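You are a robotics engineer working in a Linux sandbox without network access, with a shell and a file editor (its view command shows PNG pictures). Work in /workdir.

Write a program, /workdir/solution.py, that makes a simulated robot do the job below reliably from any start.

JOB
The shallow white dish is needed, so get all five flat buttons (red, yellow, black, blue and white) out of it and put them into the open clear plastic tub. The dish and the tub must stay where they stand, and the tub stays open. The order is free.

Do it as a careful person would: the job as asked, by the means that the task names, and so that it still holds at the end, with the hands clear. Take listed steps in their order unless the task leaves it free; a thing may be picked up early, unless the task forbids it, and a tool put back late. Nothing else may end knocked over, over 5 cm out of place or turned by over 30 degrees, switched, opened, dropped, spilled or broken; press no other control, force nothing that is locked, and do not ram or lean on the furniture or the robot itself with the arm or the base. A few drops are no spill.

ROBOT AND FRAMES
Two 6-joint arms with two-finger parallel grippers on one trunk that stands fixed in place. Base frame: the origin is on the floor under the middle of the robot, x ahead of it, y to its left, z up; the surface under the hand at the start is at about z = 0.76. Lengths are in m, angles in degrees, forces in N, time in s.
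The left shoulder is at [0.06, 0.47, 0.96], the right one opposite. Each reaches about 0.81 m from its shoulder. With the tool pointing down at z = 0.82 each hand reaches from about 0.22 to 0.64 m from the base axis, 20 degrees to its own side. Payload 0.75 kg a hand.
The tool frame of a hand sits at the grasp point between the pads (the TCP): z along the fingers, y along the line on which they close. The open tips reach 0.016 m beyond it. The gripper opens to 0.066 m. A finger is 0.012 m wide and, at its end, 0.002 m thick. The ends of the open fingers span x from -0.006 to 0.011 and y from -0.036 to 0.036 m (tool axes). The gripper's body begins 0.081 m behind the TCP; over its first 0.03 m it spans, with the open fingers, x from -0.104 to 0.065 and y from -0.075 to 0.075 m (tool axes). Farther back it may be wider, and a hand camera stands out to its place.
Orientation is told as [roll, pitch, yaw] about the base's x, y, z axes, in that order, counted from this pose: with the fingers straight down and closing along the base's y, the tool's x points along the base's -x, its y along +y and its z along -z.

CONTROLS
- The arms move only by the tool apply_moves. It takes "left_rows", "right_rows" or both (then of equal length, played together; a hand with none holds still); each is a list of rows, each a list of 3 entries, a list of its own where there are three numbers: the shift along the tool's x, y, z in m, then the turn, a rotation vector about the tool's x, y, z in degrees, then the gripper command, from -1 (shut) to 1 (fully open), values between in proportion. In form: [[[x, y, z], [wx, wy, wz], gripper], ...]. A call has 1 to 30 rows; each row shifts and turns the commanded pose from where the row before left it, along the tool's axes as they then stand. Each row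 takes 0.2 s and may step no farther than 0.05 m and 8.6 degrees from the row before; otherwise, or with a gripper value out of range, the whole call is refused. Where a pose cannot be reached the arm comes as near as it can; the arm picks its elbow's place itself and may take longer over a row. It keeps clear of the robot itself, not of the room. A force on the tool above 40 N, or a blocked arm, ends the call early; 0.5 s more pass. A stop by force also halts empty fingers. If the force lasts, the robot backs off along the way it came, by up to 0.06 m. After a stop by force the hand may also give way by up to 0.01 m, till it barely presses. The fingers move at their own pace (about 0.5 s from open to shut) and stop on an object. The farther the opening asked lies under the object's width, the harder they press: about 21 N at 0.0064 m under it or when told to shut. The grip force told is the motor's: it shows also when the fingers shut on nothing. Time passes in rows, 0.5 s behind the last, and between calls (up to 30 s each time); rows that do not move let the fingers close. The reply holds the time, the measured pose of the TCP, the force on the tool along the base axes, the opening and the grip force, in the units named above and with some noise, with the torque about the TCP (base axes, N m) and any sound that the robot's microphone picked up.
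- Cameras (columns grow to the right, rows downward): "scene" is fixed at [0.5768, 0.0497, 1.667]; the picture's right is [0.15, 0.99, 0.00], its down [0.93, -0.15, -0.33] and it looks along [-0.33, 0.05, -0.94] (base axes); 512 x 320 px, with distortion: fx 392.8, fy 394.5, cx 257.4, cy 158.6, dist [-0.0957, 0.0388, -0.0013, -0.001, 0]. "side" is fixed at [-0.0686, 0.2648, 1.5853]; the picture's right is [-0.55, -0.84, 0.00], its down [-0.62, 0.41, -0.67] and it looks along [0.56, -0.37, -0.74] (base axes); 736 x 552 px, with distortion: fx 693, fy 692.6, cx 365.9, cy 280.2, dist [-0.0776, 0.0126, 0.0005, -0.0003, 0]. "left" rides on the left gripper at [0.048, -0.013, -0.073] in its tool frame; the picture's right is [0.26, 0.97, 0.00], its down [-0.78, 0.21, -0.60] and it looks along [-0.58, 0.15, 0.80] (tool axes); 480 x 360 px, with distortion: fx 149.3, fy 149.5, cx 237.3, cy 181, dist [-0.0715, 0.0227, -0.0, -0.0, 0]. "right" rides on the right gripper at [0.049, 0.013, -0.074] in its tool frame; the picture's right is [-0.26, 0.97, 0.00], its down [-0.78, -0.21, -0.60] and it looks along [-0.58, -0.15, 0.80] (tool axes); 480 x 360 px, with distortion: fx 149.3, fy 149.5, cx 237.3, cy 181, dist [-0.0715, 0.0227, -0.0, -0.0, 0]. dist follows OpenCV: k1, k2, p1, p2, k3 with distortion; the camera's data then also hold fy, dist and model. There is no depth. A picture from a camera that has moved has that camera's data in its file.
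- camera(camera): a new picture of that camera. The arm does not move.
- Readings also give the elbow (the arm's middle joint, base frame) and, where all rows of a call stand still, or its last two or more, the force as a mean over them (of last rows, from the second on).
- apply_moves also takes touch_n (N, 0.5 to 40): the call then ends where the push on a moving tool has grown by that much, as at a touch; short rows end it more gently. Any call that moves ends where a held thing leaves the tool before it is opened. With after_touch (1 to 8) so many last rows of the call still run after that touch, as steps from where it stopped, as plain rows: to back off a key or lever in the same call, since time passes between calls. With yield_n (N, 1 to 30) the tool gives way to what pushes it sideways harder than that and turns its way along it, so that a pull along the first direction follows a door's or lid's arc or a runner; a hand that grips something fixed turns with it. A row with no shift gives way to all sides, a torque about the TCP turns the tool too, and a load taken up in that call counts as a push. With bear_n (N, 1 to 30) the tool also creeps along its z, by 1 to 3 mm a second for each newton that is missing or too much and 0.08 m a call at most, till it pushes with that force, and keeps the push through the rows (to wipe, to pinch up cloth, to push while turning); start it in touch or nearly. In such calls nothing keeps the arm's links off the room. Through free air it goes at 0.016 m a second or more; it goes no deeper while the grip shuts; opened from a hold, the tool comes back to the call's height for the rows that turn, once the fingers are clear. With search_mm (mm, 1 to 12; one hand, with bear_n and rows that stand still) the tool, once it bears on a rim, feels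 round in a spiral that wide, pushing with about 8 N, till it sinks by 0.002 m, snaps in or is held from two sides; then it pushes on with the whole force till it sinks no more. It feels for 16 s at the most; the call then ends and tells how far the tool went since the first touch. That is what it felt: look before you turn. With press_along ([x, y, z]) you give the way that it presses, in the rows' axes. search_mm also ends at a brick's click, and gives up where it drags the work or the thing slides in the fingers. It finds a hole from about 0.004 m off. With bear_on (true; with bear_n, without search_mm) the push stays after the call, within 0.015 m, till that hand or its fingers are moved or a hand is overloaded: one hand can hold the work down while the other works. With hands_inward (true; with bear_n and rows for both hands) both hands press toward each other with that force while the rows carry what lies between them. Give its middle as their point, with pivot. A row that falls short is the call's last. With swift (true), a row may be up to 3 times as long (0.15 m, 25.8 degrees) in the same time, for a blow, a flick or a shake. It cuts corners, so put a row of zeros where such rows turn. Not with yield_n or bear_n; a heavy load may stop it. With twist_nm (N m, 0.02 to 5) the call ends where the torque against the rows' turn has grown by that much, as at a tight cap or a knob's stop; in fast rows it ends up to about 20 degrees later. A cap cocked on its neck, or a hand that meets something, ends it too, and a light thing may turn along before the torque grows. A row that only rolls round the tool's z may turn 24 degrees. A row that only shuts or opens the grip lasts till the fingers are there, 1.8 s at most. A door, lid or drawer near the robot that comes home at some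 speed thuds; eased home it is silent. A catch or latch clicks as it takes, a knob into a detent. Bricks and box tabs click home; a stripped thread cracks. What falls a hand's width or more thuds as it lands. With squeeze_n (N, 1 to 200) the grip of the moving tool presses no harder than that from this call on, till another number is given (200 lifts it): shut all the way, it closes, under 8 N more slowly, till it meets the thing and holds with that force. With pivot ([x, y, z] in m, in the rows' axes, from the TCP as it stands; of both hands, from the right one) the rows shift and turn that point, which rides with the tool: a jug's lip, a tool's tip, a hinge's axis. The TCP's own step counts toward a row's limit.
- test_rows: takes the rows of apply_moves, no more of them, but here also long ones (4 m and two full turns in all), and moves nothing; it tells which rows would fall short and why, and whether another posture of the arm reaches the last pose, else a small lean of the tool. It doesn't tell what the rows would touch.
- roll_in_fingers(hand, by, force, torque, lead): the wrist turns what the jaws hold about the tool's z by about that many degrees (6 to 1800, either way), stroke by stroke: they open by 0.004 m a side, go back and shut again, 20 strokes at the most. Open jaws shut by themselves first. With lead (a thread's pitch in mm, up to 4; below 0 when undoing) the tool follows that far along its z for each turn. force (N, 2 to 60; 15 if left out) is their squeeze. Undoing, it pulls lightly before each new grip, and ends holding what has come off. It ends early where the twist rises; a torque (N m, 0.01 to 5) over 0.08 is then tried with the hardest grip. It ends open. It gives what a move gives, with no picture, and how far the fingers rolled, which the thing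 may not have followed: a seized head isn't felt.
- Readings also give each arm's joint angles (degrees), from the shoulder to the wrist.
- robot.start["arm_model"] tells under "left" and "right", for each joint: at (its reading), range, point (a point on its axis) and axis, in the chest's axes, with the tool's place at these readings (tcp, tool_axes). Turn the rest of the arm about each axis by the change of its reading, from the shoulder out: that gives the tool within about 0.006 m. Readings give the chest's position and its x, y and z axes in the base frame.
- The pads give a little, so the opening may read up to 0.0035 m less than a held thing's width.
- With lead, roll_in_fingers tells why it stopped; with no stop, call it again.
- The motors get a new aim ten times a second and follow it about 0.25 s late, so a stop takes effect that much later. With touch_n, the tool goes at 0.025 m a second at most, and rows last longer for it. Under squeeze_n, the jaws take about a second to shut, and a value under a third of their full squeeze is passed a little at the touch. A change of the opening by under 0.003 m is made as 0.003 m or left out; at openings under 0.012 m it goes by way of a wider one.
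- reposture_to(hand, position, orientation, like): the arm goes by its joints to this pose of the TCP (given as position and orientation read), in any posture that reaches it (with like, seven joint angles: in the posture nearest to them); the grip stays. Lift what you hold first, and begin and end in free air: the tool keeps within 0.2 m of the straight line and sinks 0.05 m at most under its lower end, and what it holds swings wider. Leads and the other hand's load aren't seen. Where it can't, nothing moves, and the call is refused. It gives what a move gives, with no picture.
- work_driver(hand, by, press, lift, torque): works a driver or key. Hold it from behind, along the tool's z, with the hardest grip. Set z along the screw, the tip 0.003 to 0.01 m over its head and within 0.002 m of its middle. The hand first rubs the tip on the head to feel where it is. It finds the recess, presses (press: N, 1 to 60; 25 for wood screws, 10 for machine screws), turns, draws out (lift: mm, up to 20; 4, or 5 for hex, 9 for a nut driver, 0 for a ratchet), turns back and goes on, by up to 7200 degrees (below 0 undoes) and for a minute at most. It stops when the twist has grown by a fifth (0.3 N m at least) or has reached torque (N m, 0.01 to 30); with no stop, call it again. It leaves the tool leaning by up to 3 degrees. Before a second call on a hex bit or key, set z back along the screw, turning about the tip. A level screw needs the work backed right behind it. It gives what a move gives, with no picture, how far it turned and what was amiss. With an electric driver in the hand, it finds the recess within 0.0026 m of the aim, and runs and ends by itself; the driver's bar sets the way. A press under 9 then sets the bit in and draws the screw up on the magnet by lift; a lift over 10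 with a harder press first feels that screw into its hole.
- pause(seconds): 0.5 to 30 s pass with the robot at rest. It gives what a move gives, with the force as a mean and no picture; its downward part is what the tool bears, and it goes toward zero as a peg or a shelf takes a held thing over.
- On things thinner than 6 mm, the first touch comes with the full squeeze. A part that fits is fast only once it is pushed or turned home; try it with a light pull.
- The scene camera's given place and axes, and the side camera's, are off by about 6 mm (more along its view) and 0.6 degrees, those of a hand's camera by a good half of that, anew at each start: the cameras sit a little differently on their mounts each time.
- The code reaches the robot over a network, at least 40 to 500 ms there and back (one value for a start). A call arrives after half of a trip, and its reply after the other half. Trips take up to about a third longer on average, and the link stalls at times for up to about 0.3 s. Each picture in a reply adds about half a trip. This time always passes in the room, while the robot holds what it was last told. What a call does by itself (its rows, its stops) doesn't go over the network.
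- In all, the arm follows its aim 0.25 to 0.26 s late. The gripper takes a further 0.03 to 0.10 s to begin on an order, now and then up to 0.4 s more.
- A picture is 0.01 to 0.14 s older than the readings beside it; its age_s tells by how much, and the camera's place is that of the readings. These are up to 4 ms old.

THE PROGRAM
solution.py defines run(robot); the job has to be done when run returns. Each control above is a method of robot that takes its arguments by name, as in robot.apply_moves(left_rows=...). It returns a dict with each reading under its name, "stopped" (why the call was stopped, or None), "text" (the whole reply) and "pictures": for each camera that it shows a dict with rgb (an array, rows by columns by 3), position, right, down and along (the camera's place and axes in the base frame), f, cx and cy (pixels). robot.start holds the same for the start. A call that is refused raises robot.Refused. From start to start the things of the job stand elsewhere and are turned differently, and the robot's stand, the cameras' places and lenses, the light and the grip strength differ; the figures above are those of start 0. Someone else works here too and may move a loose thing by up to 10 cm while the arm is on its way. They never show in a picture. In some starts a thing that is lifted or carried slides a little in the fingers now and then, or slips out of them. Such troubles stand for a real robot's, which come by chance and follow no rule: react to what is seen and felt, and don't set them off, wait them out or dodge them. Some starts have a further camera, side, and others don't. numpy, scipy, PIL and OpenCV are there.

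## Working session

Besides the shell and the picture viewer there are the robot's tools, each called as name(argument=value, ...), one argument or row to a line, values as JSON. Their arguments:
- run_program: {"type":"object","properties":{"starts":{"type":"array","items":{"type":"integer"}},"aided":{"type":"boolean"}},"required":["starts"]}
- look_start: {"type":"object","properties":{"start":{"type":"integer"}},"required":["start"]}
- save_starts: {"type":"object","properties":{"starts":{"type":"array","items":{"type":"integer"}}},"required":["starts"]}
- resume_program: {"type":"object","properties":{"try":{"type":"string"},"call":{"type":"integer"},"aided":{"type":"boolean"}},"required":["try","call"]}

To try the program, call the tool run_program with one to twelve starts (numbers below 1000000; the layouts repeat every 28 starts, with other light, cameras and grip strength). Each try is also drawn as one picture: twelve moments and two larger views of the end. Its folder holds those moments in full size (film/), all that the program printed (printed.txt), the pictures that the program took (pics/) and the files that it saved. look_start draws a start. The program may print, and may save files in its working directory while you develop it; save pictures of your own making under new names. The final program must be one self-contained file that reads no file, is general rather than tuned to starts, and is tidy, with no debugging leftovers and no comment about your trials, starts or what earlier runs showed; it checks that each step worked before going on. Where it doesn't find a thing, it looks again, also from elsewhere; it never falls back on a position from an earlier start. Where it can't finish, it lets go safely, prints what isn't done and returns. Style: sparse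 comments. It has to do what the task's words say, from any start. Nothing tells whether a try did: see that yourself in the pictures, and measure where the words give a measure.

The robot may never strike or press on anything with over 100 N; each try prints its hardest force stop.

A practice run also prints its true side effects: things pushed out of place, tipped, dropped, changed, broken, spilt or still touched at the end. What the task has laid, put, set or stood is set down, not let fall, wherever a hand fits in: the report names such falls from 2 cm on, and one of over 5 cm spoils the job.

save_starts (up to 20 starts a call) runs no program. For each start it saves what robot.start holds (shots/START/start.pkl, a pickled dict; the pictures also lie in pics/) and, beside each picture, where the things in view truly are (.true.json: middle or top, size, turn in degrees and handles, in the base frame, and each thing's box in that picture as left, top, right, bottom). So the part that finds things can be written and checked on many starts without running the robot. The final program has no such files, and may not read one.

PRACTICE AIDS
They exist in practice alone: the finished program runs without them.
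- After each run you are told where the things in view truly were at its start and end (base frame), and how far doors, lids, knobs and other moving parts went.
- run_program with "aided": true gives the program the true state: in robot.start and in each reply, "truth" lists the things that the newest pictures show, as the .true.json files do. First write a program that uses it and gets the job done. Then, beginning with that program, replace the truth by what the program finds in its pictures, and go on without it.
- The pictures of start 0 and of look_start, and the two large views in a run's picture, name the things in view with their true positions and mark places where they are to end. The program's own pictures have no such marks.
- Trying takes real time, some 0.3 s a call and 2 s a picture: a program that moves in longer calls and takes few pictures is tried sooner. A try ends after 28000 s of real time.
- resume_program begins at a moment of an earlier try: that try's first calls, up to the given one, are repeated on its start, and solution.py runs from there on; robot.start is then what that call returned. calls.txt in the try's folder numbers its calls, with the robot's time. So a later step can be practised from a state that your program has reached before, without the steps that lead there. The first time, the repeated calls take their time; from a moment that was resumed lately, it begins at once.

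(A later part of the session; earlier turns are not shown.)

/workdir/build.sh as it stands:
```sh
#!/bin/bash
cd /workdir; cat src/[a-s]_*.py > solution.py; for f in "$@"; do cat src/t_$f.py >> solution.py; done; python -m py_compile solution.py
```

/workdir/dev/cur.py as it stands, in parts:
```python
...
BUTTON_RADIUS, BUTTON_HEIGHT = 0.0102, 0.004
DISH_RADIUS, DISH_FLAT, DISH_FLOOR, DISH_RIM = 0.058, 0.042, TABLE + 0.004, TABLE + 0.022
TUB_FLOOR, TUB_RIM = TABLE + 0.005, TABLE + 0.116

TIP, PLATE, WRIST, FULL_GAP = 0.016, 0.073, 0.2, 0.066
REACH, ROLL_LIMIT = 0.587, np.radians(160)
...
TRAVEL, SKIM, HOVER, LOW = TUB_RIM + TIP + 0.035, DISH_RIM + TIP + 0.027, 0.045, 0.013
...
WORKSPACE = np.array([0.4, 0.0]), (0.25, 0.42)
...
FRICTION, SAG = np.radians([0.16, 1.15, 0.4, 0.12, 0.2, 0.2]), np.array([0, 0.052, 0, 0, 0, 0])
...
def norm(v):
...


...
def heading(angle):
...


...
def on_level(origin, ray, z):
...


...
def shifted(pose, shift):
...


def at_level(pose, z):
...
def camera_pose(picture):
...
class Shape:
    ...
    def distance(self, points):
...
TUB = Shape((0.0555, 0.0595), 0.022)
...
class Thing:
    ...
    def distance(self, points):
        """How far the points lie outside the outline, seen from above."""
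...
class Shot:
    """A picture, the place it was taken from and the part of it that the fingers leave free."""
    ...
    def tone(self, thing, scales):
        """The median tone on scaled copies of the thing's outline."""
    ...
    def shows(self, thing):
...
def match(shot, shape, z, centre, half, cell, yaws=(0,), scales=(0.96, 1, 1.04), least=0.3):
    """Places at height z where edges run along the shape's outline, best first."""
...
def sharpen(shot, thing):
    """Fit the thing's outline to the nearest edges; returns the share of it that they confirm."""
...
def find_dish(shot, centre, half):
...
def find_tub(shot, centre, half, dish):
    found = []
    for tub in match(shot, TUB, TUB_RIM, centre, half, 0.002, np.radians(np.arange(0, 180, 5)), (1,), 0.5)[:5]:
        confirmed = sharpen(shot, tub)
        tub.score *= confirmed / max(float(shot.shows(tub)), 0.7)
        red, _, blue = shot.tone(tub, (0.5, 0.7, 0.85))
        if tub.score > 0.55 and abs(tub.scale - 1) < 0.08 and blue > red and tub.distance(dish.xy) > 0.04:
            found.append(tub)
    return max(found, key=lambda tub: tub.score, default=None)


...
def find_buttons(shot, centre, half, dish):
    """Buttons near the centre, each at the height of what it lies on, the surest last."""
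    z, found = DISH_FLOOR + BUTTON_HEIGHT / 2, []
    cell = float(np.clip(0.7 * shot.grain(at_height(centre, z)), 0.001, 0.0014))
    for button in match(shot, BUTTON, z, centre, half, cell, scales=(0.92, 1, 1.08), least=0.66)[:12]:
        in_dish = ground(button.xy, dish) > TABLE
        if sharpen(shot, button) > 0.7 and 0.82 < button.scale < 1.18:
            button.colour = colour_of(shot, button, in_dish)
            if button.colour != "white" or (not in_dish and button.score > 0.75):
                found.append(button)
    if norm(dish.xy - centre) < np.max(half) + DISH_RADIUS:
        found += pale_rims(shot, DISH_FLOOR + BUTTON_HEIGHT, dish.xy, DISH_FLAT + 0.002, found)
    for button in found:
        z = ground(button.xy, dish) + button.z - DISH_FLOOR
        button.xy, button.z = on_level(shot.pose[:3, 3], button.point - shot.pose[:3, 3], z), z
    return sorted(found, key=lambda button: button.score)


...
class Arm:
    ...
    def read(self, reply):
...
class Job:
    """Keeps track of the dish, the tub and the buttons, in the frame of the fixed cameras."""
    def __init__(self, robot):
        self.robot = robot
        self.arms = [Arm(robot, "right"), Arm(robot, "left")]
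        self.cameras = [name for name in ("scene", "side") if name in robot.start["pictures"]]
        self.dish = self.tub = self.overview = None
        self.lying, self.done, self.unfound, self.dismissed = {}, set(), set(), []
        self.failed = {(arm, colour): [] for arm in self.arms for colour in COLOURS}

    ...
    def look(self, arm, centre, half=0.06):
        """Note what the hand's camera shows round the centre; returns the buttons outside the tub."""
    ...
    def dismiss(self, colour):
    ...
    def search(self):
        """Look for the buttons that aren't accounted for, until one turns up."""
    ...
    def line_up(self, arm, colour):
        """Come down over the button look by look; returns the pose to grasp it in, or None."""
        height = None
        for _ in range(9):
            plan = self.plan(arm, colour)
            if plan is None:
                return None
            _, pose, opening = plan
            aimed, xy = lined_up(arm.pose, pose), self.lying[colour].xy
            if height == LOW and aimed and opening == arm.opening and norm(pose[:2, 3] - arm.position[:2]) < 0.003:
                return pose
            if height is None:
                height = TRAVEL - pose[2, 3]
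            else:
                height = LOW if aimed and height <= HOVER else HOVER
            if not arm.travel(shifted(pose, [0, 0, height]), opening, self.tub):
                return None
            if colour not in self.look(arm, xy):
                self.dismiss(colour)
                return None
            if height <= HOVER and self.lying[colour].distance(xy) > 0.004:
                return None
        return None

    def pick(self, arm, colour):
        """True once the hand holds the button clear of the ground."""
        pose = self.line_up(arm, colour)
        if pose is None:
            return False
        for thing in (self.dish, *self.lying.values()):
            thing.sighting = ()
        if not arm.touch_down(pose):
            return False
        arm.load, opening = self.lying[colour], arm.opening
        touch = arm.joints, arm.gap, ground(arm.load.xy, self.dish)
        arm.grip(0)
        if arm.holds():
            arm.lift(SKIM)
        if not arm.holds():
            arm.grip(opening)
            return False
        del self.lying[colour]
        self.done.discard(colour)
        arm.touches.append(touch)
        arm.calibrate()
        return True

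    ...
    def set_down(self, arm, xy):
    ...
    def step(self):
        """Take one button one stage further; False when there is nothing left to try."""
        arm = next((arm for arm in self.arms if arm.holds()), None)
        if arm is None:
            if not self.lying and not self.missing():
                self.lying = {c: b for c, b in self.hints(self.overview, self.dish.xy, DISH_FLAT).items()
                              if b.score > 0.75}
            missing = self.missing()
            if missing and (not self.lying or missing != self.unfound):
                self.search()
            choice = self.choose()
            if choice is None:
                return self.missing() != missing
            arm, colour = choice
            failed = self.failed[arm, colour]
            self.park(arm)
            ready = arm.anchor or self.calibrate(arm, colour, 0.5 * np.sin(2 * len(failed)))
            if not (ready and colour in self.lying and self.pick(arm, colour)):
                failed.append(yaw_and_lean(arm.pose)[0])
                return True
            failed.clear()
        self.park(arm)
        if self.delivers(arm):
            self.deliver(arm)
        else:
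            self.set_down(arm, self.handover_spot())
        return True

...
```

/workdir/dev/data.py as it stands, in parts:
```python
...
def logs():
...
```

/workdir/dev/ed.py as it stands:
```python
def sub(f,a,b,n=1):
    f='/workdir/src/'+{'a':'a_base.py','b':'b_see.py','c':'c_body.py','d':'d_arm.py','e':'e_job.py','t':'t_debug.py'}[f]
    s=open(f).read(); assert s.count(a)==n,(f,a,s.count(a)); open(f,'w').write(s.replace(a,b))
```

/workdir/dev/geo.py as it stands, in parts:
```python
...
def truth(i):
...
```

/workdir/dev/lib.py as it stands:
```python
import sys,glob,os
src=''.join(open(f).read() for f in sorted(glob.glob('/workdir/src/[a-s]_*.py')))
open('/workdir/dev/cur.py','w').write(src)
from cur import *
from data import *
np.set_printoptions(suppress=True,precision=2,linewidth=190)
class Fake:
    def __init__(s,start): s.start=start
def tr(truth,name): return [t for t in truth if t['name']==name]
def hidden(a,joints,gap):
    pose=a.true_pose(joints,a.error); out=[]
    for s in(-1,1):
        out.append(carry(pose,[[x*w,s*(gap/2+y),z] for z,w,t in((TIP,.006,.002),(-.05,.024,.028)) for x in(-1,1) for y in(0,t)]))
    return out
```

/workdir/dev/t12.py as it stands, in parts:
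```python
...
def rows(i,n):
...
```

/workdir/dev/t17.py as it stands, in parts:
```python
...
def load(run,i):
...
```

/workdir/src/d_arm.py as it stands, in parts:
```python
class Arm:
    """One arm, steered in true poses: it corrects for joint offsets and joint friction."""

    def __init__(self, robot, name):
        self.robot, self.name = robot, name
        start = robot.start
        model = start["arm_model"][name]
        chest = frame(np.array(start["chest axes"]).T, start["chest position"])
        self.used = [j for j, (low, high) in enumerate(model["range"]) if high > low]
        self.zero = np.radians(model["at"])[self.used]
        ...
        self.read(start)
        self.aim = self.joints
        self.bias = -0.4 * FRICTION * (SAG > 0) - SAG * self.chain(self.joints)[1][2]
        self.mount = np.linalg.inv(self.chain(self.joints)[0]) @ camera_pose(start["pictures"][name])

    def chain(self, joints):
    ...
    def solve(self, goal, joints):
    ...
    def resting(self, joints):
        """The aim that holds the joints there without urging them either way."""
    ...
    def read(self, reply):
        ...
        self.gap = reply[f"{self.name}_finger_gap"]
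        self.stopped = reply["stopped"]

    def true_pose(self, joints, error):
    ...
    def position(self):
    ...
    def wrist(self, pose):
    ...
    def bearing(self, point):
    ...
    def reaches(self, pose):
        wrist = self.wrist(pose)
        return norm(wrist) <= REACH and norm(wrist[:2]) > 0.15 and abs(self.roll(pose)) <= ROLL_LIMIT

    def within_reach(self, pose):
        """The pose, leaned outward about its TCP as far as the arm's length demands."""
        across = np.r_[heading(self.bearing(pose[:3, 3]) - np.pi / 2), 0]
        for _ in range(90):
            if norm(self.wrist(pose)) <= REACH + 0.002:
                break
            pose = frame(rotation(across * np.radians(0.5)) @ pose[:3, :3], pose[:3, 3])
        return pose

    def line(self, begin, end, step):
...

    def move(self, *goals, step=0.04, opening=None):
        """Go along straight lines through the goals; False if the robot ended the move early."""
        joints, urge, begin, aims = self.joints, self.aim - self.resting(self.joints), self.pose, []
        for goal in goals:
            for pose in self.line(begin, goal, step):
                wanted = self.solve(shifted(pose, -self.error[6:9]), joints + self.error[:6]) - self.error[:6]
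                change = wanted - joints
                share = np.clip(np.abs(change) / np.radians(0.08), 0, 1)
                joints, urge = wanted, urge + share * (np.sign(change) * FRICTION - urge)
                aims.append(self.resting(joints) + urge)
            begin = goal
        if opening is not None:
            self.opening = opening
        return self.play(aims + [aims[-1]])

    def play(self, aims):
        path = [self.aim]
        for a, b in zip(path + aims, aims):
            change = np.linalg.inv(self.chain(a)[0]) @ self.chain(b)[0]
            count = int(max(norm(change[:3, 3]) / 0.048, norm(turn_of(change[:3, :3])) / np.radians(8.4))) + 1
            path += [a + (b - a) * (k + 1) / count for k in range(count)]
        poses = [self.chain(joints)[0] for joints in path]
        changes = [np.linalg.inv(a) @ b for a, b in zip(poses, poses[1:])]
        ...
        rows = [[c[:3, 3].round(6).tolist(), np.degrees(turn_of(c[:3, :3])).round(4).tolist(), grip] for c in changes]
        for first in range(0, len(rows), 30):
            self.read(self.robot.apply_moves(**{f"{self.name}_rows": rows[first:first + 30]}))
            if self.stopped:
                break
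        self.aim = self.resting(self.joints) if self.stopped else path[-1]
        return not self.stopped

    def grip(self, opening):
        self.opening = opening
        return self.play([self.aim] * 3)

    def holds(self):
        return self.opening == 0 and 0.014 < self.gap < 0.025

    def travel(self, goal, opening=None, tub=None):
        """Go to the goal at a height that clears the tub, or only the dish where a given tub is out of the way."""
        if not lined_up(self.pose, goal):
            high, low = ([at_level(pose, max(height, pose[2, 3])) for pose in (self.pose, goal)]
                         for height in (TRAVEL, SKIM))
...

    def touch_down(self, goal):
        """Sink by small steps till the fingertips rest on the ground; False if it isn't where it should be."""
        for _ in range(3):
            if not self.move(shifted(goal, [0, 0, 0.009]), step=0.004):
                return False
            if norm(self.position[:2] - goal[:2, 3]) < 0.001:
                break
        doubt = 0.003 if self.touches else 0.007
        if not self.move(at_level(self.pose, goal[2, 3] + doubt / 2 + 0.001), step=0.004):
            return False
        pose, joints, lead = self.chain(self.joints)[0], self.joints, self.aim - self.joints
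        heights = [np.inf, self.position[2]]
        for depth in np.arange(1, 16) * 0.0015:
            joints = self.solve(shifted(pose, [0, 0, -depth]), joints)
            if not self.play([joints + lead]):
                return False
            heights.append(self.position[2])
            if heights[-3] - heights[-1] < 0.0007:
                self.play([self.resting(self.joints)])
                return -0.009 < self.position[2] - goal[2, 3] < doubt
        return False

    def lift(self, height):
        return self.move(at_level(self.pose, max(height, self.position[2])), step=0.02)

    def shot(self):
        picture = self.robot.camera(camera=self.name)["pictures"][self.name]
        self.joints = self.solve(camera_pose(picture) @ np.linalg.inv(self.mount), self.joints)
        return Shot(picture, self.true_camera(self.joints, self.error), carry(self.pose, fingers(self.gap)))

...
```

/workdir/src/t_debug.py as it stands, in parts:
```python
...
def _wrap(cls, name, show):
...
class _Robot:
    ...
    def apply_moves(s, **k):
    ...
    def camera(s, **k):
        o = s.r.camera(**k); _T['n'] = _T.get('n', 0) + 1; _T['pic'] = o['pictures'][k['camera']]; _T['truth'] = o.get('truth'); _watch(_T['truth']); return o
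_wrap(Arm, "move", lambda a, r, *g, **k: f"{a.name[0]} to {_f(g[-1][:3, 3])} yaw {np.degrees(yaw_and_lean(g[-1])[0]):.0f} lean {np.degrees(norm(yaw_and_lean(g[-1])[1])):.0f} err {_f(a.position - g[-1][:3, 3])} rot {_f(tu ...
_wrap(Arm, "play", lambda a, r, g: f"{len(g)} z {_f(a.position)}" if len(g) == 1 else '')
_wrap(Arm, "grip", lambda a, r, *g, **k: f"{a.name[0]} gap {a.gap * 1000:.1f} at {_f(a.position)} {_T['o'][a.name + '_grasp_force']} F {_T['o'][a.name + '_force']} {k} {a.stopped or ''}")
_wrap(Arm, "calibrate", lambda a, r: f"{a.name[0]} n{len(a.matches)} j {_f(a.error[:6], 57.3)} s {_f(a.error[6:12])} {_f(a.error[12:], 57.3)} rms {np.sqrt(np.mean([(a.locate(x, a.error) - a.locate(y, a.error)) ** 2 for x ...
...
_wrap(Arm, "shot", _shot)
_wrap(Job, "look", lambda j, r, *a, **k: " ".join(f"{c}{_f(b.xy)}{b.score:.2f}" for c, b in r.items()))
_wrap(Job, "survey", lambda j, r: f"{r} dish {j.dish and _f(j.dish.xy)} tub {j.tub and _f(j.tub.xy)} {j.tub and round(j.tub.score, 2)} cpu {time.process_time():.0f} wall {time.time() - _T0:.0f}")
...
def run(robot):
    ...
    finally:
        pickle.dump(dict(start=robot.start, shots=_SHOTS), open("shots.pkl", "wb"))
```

```bash
cd /workdir/dev; grep -h 'stopped in' ../runs/013_start9/log.txt | head -1 | cut -c150-; cat > a.py <<'E'
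import re,glob,numpy as np
for f in sorted(glob.glob('../runs/013_*/log.txt')):
    L=open(f).read().split('\n'); out=[]
    for i,l in enumerate(L):
        if 'touch_down ==== True' in l:
            p=[np.array(eval(re.search(r'z (\[.*\])',x)[1])) for x in L[i-2:i]]
            g=np.array(eval(re.search(r'at (\[.*?\])',L[i+1])[1])); h=re.search(r'grip (.)',L[i+1])[1]
            sh=np.array([60,470 if h=='l' else -470]); u=p[0][:2]-sh; r=np.linalg.norm(u); u/=r
            d,e=p[1]-p[0],g-p[1]
            if np.linalg.norm(d)>1 or np.linalg.norm(e)>1: out.append(f"{h}{r:.0f}:({d[:2]@u:.1f},{d[2]:.1f})({e[:2]@u:.1f},{e[2]:.1f})")
    print(f.split('/')[2],' '.join(out))
E
python a.py; grep 'TRUE button\|touch_down' ../runs/013_start0/log.txt | cut -c1-100
```

```text
eft hand): the held thing left the tool; the commanded pose is now the measured one
013_start0 
013_start10 l556:(0.2,1.1)(0.2,0.8) l532:(1.7,2.8)(0.5,0.5) l543:(-0.2,0.6)(0.0,0.2) l533:(0.3,1.6)(0.3,0.3) l565:(-0.1,0.3)(0.2,0.5) l532:(-0.0,0.7)(0.8,0.8) l585:(0.2,0.4)(0.5,1.0) l532:(0.7,1.4)(0.9,0.1) r530:(-0.0,0.1)(-0.1,0.1) l589:(1.1,3.0)(0.3,0.3) l533:(0.4,0.8)(0.9,0.7)
013_start11 
013_start12 l512:(0.4,0.1)(0.4,0.4) l508:(0.2,0.0)(0.5,-0.2) l499:(0.9,-0.2)(0.1,-0.5) r644:(1.1,2.4)(0.7,2.1) l513:(0.4,-0.1)(0.7,0.2) r657:(2.4,7.0)(1.3,2.3) l510:(-0.2,-0.6)(-0.0,-0.9) l513:(0.3,-0.1)(-0.1,0.1) r642:(3.4,5.5)(1.2,5.4) r646:(2.9,7.5)(0.4,0.2) r643:(2.5,5.3)(0.1,0.5)
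013_start14 l497:(0.0,1.3)(0.4,0.4) l523:(0.8,1.9)(0.4,0.0)
013_start20 
013_start21 l471:(-1.0,0.5)(0.4,0.3) l471:(-0.6,0.4)(-0.0,-0.1) l472:(-0.6,0.2)(0.2,0.5) l473:(-0.2,0.2)(-0.3,0.0)
013_start27 r566:(-0.2,0.2)(1.3,1.8) r563:(0.4,1.2)(0.4,0.5)
013_start4 l491:(-0.3,0.0)(-0.6,0.5)
013_start45 l511:(-0.7,0.0)(0.0,0.2) l511:(-0.8,-0.1)(0.3,0.2) r543:(-0.5,1.0)(0.3,0.4)
013_start5 r578:(1.0,3.9)(1.1,0.1) r556:(0.1,-0.3)(0.4,0.3) r582:(1.2,3.2)(1.2,0.2) l509:(-0.3,1.3)(0.3,0.2) r510:(0.7,0.6)(1.0,0.2) r511:(-0.1,0.9)(0.4,0.3) l559:(0.0,0.4)(-0.5,0.6) l509:(0.2,1.3)(0.6,-0.2) r508:(0.1,0.4)(1.2,0.4)
013_start9 l531:(-0.1,1.2)(0.4,0.5) l527:(0.5,0.7)(0.4,0.3) l547:(1.4,2.2)(1.2,1.7) l579:(-0.4,0.8)(0.4,0.4) r470:(-0.5,1.1)(0.2,0.3) l536:(0.5,1.8)(1.4,-0.5)
[0 c0] ==== TRUE button dish [430.0, 150.0, 772.0] -90.0 0
[39 c25] touch_down ==== True lean 0 gap 28 at [0.8, 0.2, 5.8] F [-2.1, 0.5, -1.8]
[46 c29] ==== TRUE button dish [433.0, 147.0, 772.0] -90.0 0
[74 c49] touch_down ==== True lean 0 gap 32 at [1.0, 0.2, 0.7] F [-0.5, 1.0, -1.0]
[80 c53] ==== TRUE button dish [433.0, 141.0, 772.0] -89.0 0
[110 c73] touch_down ==== True lean 0 gap 32 at [0.7, 0.5, 0.7] F [-4.3, 3.6, -2.6]
[151 c98] touch_down ==== True lean 5 gap 32 at [0.6, -0.1, 0.1] F [-5.2, 3.9, -2.3]
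[163 c103] ==== TRUE button dish [434.0, 137.0, 772.0] -90.0 0
[198 c125] touch_down ==== True lean 0 gap 36 at [1.0, -0.1, 0.1] F [-1.4, 0.0, -2.6]
[212 c130] ==== TRUE button dish [440.0, 138.0, 772.0] -88.0 0
```

```bash
cd /workdir/dev; cat > e4.py <<'E'
from ed import sub
sub('d','''    def __init__(self, robot, name):
        self.robot, self.name = robot, name
''','''    def __init__(self, robot, name, arms):
        self.robot, self.name, self.arms = robot, name, arms
''')
sub('e','''        self.arms = [Arm(robot, "right"), Arm(robot, "left")]
''','''        self.arms = []
        self.arms += [Arm(robot, name, self.arms) for name in ("right", "left")]
''')
sub('d','''        self.aim = self.joints
        self.bias''','''        self.aim, self.friction, self.reach = self.joints, FRICTION, REACH
        self.bias''')
sub('d','''        self.stopped = reply["stopped"]
''','')
sub('d','norm(wrist) <= REACH and','norm(wrist) <= self.reach and')
sub('d','''        across = np.r_[heading(self.bearing(pose[:3, 3]) - np.pi / 2), 0]
        for _ in range(90):
            if norm(self.wrist(pose)) <= REACH + 0.002:
''','''        across = np.r_[heading(self.bearing(pose[:3, 3]) - np.pi / 2), 0]
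        reach = self.reach + np.interp(pose[2, 3], [SKIM, TRAVEL], [0.002, -0.012])
        for _ in range(90):
            if norm(self.wrist(pose)) <= reach:
''')
s=open('/workdir/src/d_arm.py').read()
a=s.index('    def move('); b=s.index('    def play(')
s=s[:a]+'''    def move(self, *goals, step=0.04, opening=None):
        """Go along straight lines through the goals; False if the hand was stopped or held up."""
        joints, urge, aims = self.joints, self.aim - self.resting(self.joints), []
        for begin, goal in zip((self.pose, *goals), goals):
            for pose in self.line(begin, goal, step):
                wanted = self.solve(shifted(pose, -self.error[6:9]), joints + self.error[:6]) - self.error[:6]
                share = np.clip(np.abs(wanted - joints) / np.radians(0.08), 0, 1)
                joints, urge = wanted, urge + share * (np.sign(wanted - joints) * self.friction - urge)
                aims.append(self.resting(joints) + urge)
        if opening is not None:
            self.opening = opening
        if not self.play(aims + aims[-1:]):
            return False
        if pose[2, 3] < TUB_RIM + TIP and norm(self.position - pose[:3, 3]) > 0.008:
            return False
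        miss = joints - self.joints
        usual = np.clip(miss, -0.4 * FRICTION, 0.4 * FRICTION)
        self.bias = self.bias + np.clip(miss, -0.04, 0.04) - 0.75 * usual
        self.friction = np.clip(self.friction + 0.25 * usual * np.sign(urge), 0.6 * FRICTION, 1.6 * FRICTION)
        return True

'''+s[b:]
a=s.index('        for first in range(0, len(rows), 30):'); b=s.index('    def grip(')
s=s[:a]+'''        for first in range(0, len(rows), 30):
            reply = self.robot.apply_moves(**{f"{self.name}_rows": rows[first:first + 30]})
            self.read(reply)
            if reply["stopped"]:
                self.recover(reply)
                return False
        self.aim = path[-1]
        return True

    def recover(self, reply):
        """A stop resets both arms' aims; near full stretch, friction alone may have caused it."""
        for arm in self.arms:
            arm.read(reply)
            arm.aim = arm.joints
        if norm(self.wrist(self.pose)) > self.reach - 0.015 and self.gap > 0.01:
            self.reach = max(self.reach - 0.005, REACH - 0.025)

'''+s[b:]
a=s.index('    def touch_down'); b=s.index('    def shot')
s=s[:a]+'''    def touch_down(self, goal):
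        """Sink by small steps till the fingertips rest on the ground; False if it isn't where it should be."""
        for _ in range(3):
            if not self.move(shifted(goal, [0, 0, 0.009]), step=0.004):
                return False
            if norm(self.position[:2] - goal[:2, 3]) < 0.001:
                break
        doubt = 0.003 if self.touches else 0.007
        if not self.move(at_level(self.pose, goal[2, 3] + doubt / 2 + 0.001), step=0.004):
            return False
        pose, joints, lead = self.chain(self.joints)[0], self.joints, self.aim - self.joints
        heights = [np.inf, self.position[2] - goal[2, 3]]
        for depth in np.arange(1, 12) * 0.0015:
            # Fingers that close while they touch the dish drag it along, so they narrow beforehand.
            if self.touches and heights[-1] < 0.003:
                self.opening = min(self.opening, SNUG)
            joints = self.solve(shifted(pose, [0, 0, -depth]), joints)
            if not self.play([joints + lead]):
                return False
            heights.append(self.position[2] - goal[2, 3])
            if heights[-3] - heights[-1] < 0.0007:
                return self.play([self.joints + lead]) and heights[-1] < doubt
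        return False

    def lift(self, height):
        eased = (shifted(self.pose, [0, 0, rise]) for rise in (0.002, 0.006))
        return self.move(*eased, at_level(self.pose, height), step=0.02)

'''+s[b:]
open('/workdir/src/d_arm.py','w').write(s)
sub('a','TIP, PLATE, WRIST, FULL_GAP = 0.016, 0.073, 0.2, 0.066','TIP, WRIST, FULL_GAP, SNUG = 0.016, 0.2, 0.066, 0.0245')
sub('b','tub.score > 0.55 and abs(tub.scale - 1) < 0.08 and blue > red and','tub.score > 0.5 and abs(tub.scale - 1) < 0.08 and blue > red - 0.15 and')
sub('b','''            if button.colour != "white" or (not in_dish and button.score > 0.75):
''','''            beside = dish.distance(on_level(eye, button.point - eye, DISH_RIM)) > 0.008
            if button.colour != "white" or (beside and not in_dish and button.score > 0.75):
''')
sub('b','''    z, found = DISH_FLOOR + BUTTON_HEIGHT / 2, []''','''    z, eye, found = DISH_FLOOR + BUTTON_HEIGHT / 2, shot.pose[:3, 3], []''')
sub('b','on_level(shot.pose[:3, 3], button.point - shot.pose[:3, 3], z), z','on_level(eye, button.point - eye, z), z')
sub('e','''        height = None
        for _ in range(9):''','''        height, unseen = None, 0
        for _ in range(9):''')
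sub('e','''            if colour not in self.look(arm, xy):
                self.dismiss(colour)
''','''            unseen += (colour not in self.look(arm, xy)) * (1 + (height > HOVER))
            if unseen > 1:
                self.dismiss(colour)
''')
sub('e','''        if not arm.touch_down(pose):
            return False
        arm.load, opening = self.lying[colour], arm.opening
''','''        arm.load, opening = self.lying[colour], arm.opening
        if not arm.touch_down(pose):
            arm.lift(SKIM)
            return False
''')
sub('e','''            arm.grip(opening)
            return False
''','''            arm.grip(opening)
            arm.lift(SKIM)
            return False
''')
sub('e','''            failed.clear()
''','''            for each in self.arms:
                self.failed[each, colour].clear()
''')
sub('t','''F {_T['o'][a.name + '_force']} {k.get('touch_n', '')} {a.stopped or ''}")''','''F {_T['o'][a.name + '_force']} {'' if r else '==== FAIL'} {(_T['o']['stopped'] or '')[:70]}")''')
sub('t',''' {k} {a.stopped or ''}")''',''' {_T['o']['stopped'] or ''}")''')
sub('t','''_wrap(Job, "look",''','''_look = Job.look
def _glance(j, arm, *a):
    r = _look(j, arm, *a)
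    if 0.81 < arm.position[2] < 0.84 and len(_GL) < 6:
        _GL.append(dict(tub=(j.tub.xy, j.tub.yaw), dish=j.dish.xy, hand=arm.name, pics={c: j.robot.r.camera(camera=c)['pictures'][c] for c in j.cameras}))
    return r
_GL = []; Job.look = _glance
_wrap(Job, "look",''')
sub('t','shots=_SHOTS)','shots=_SHOTS, glances=_GL)')
E
python e4.py; grep -n PLATE ../src/*.py; cd ..; ./build.sh debug; cd dev; cat > a.py <<'E'
from lib import *
import geo
L=logs()
for i in L:
    T=geo.truth(i); out=[]
    for e in L[i]['log'][:2]:
        p=e['pic']
        if p['rgb'].shape[1]==480: continue
        s=Shot(p,camera_pose(p)); d=find_dish(s,*WORKSPACE)
        if not d: out.append('nodish'); continue
        for tub in match(s, TUB, TUB_RIM, *WORKSPACE, 0.002, np.radians(np.arange(0, 180, 5)), (1,), 0.4)[:4]:
            c=sharpen(s,tub); r,_,b=s.tone(tub,(.5,.7,.85)); ok=norm(tub.xy-T['plastic tub']['centre'][:2])<.02
            out.append(f"{'*' if ok else ''}{tub.score*c/max(float(s.shows(tub)),.7):.2f}/{b-r:.2f}")
        out.append('|')
    print(i,*out)
E
python a.py
```

```text
0 0.76/0.12 0.41/0.04 0.44/-0.01 0.38/-0.01 | *0.85/0.12 0.53/-0.09 0.40/-0.10 0.39/-0.43 |
1 *0.81/0.11 0.42/0.09 0.34/-1.28 0.35/0.03 | *0.69/0.13 0.51/0.07 0.45/0.07 0.40/0.03 |
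2 *0.84/0.05 0.41/-0.04 0.33/-0.92 | *0.70/0.07 0.44/-0.04 0.34/-0.91 |
3 *0.83/0.07 0.48/-0.01 0.33/-0.85 0.27/-0.84 | *0.72/0.13 0.52/0.03 0.46/-0.04 0.39/-0.81 |
5 *0.78/0.13 0.52/0.01 0.47/0.37 0.42/-0.01 | *0.58/0.12 0.44/0.03 0.40/-0.04 0.36/0.05 |
6 *0.76/0.05 0.43/0.01 0.36/-0.06 0.33/-1.56 | 0.71/0.35 *0.75/0.05 0.42/-0.01 0.49/0.05 |
7 *0.87/0.07 0.41/-0.09 0.38/-0.01 0.48/-0.12 | nodish
8 *0.82/0.03 0.40/-0.05 0.43/0.27 0.26/-0.96 | *0.61/-0.04 0.40/-0.09 0.40/-0.11 0.34/-0.96 |
9 *0.65/0.14 0.42/0.06 0.46/0.41 0.28/-1.46 | *0.77/0.05 0.46/-0.15 0.42/0.01 0.34/0.06 |
10 *0.83/0.04 0.45/-0.05 0.38/-0.02 0.36/-0.00 | *0.73/0.03 0.51/0.31 0.44/-0.04 0.38/-1.22 |
13 *0.65/0.04 0.51/-0.03 0.32/-0.89 0.35/-0.09 | *0.67/0.11 0.36/-1.30 0.43/-0.08 0.46/-0.00 |
18 *0.77/0.11 0.44/0.05 0.46/0.37 0.43/-1.46 | *0.74/-0.07 0.52/0.29 0.56/0.30 0.46/-0.04 |
19 *0.78/0.05 0.63/-0.00 0.46/0.01 0.49/0.04 | *0.82/-0.01 0.48/-0.01 0.56/-0.13 0.56/-0.16 |
21 *0.68/0.09 0.39/0.00 0.33/-0.03 0.35/-0.84 | *0.77/0.04 0.50/-0.04 0.32/-0.12 0.31/-0.13 |
```

```bash
cd /workdir/dev; cat > a.py <<'E'
from t17 import *
import geo
L=logs(); TRUE=[];FALSE=[]
def scan(tag,s,xy,dish,centre,half):
    for tub in match(s, TUB, TUB_RIM, centre,half, 0.002, np.radians(np.arange(0, 180, 5)), (1,), 0.5)[:5]:
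        c=sharpen(s,tub); sc=tub.score*c/max(float(s.shows(tub)),.7); i=s.tone(tub,(.5,.7,.85)); o=s.tone(tub,(1.15,1.3))
        ok=norm(tub.xy-xy)<.03
        if (sc>.45 and abs(tub.scale-1)<.08 and tub.distance(dish)>.04) or ok:
            (TRUE if ok else FALSE).append((tag,round(sc,2),round(float(i[2]-i[0]),2),round(float(i[2]-i[0]-o[2]+o[0]),2),round(float((i-o).mean()),2),round(tub.scale,2),np.round(tub.xy-xy,2)))
for i in L:
    T=geo.truth(i)
    for k,e in enumerate(L[i]['log'][:2]):
        p=e['pic']
        if p['rgb'].shape[1]!=480: scan((i,k),Shot(p,camera_pose(p)),np.array(T['plastic tub']['centre'][:2]),np.array(T['button dish']['centre'][:2]),*WORKSPACE)
n=len(TRUE)
for i in (0,9,45,11,21,20,4,5,10,14,27):
    D,J,get=load('013',i); c=0
    for k,s in enumerate(D['shots']):
        t=tr(s['truth'] or [],'plastic tub')
        if not t: continue
        xy=np.array(t[0]['centre'][:2]); _,a,shot=get(k)
        if a.position[2]>.9 and norm(a.position[:2]-xy)<.035 and c<4: c+=1; scan(('h',i,k),shot,xy,np.array([9,9]),xy,.12)
for R in(TRUE[:n],TRUE[n:]):
    A=np.array([t[1:6] for t in R]); print(len(A),A.min(0),np.median(A,0),A.max(0))
for f in FALSE: print(f)
E
python a.py
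```

```text
28 [ 0.58 -0.07  0.04 -0.07  0.98] [0.76 0.07 0.14 0.09 0.99] [0.87 0.21 0.53 0.63 1.03]
44 [ 0.6  -0.02  0.13 -0.11  0.96] [0.75 0.08 0.18 0.04 0.99] [0.89 0.2  0.39 0.17 1.02]
((1, 1), 0.51, 0.07, 0.13, 0.19, np.float64(0.99), array([0.12, 0.17]))
((1, 1), 0.45, 0.07, 0.09, 0.43, np.float64(1.05), array([-0.1 , -0.29]))
((3, 1), 0.46, -0.04, 0.1, -0.11, np.float64(0.99), array([0.12, 0.53]))
((5, 0), 0.47, 0.37, 1.71, 1.07, np.float64(1.02), array([0.18, 0.5 ]))
((6, 1), 0.71, 0.35, 1.54, 0.99, np.float64(1.02), array([0.21, 0.43]))
((6, 1), 0.49, 0.05, -0.0, -0.47, np.float64(1.01), array([-0.19, -0.19]))
((7, 0), 0.48, -0.12, 0.06, 0.17, np.float64(1.03), array([ 0.1 , -0.36]))
((7, 1), 0.53, 0.12, 0.11, 1.34, np.float64(1.0), array([-0.03,  0.19]))
((7, 1), 0.45, 0.27, 0.13, -1.56, np.float64(1.0), array([-0.03,  0.08]))
((9, 0), 0.46, 0.41, -0.05, 0.14, np.float64(0.98), array([0.16, 0.52]))
((10, 1), 0.51, 0.31, 1.6, 1.03, np.float64(1.03), array([0.19, 0.44]))
((13, 1), 0.46, -0.0, 0.05, -1.44, np.float64(1.04), array([-0.03,  0.24]))
((18, 0), 0.46, 0.37, 1.74, 1.07, np.float64(1.02), array([0.22, 0.57]))
((18, 1), 0.52, 0.29, 1.32, 0.91, np.float64(1.04), array([0.12, 0.49]))
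((18, 1), 0.56, 0.3, 1.11, 0.86, np.float64(1.04), array([0.18, 0.53]))
((18, 1), 0.46, -0.04, 0.08, 0.43, np.float64(0.99), array([-0.06,  0.16]))
((19, 0), 0.63, -0.0, -0.03, -1.05, np.float64(0.96), array([-0.18,  0.17]))
((19, 0), 0.49, 0.04, 0.01, 0.05, np.float64(0.98), array([-0.18,  0.06]))
((19, 0), 0.52, 0.04, 0.0, 0.02, np.float64(0.98), array([-0.18,  0.02]))
((19, 1), 0.56, -0.13, -0.14, -0.79, np.float64(0.96), array([-0.21, -0.1 ]))
((19, 1), 0.56, -0.16, -0.06, 0.63, np.float64(0.95), array([-0.21,  0.47]))
(('h', 0, 12), 0.46, 0.0, -0.04, 0.06, np.float64(1.0), array([-0. ,  0.1]))
(('h', 10, 12), 0.47, -1.28, -0.79, -0.32, np.float64(0.99), array([ 0.09, -0.12]))
(('h', 27, 16), 0.48, -1.28, -1.24, -0.58, np.float64(1.0), array([ 0.07, -0.12]))
```

```bash
cd /workdir/dev; cat > e5.py <<'E'
from ed import sub
sub('b','''        red, _, blue = shot.tone(tub, (0.5, 0.7, 0.85))
        if tub.score > 0.5 and abs(tub.scale - 1) < 0.08 and blue > red - 0.15 and tub.distance(dish.xy) > 0.04:
''','''        red, green, blue = shot.tone(tub, (0.5, 0.7, 0.85)) - shot.tone(tub, (1.15, 1.3))
        hazy = -0.02 < blue - red < 0.9 and -0.4 < green < 0.85
        if tub.score > 0.52 and abs(tub.scale - 1) < 0.08 and hazy and tub.distance(dish.xy) > 0.04:
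''')
E
python e5.py; cd ..; ./build.sh debug; cat > dev/summ.sh <<'E'
#!/bin/bash
# usage: summ.sh RUN  (one line of events per start)
for d in /workdir/runs/$1_start*; do echo -n "${d##*start}: "; grep '====' $d/log.txt | sed -E -e 's/.*touch_down ==== (.).* lean ([0-9]+) gap.* at \[(.*), (.*), (.*)\] F.*/\1\2:\5/' -e 's/.*pick ==== (.).*-> True.*/P\1/; s/.*pick ==== (.)[a-z]* \(.([a-z]*).*-> False.*/MISS\1-\2/' -e 's/.*deliver ==== .*holds False/D/; s/.*deliver ==== .*/NODELIVER/; s/.*set_down ==== .*holds False/S/; s/.*set_down.*/NOSET/' -e 's/.*calibrate ==== (.).*-> True.*/c\1/; s/.*calibrate ====.*/NOCAL/; s/.*search ====.*/search/; s/.*dismiss ==== (.*)/DISMISS-\1/' -e 's/.*TRUE button dish \[([-0-9]*).0, ([-0-9]*).0.*/dish(\1,\2)/; s/.*TRUE plastic tub \[([-0-9]*).0, ([-0-9]*).0.*/tub(\1,\2)/; s/.*FAIL.*left the tool.*/SLIP/; s/.*FAIL.*stopped.*/STOP/; s/.*FAIL.*/HELD/' | tr '\n' ' '; echo; done
E
chmod +x dev/summ.sh
```

```text
(no output)
```

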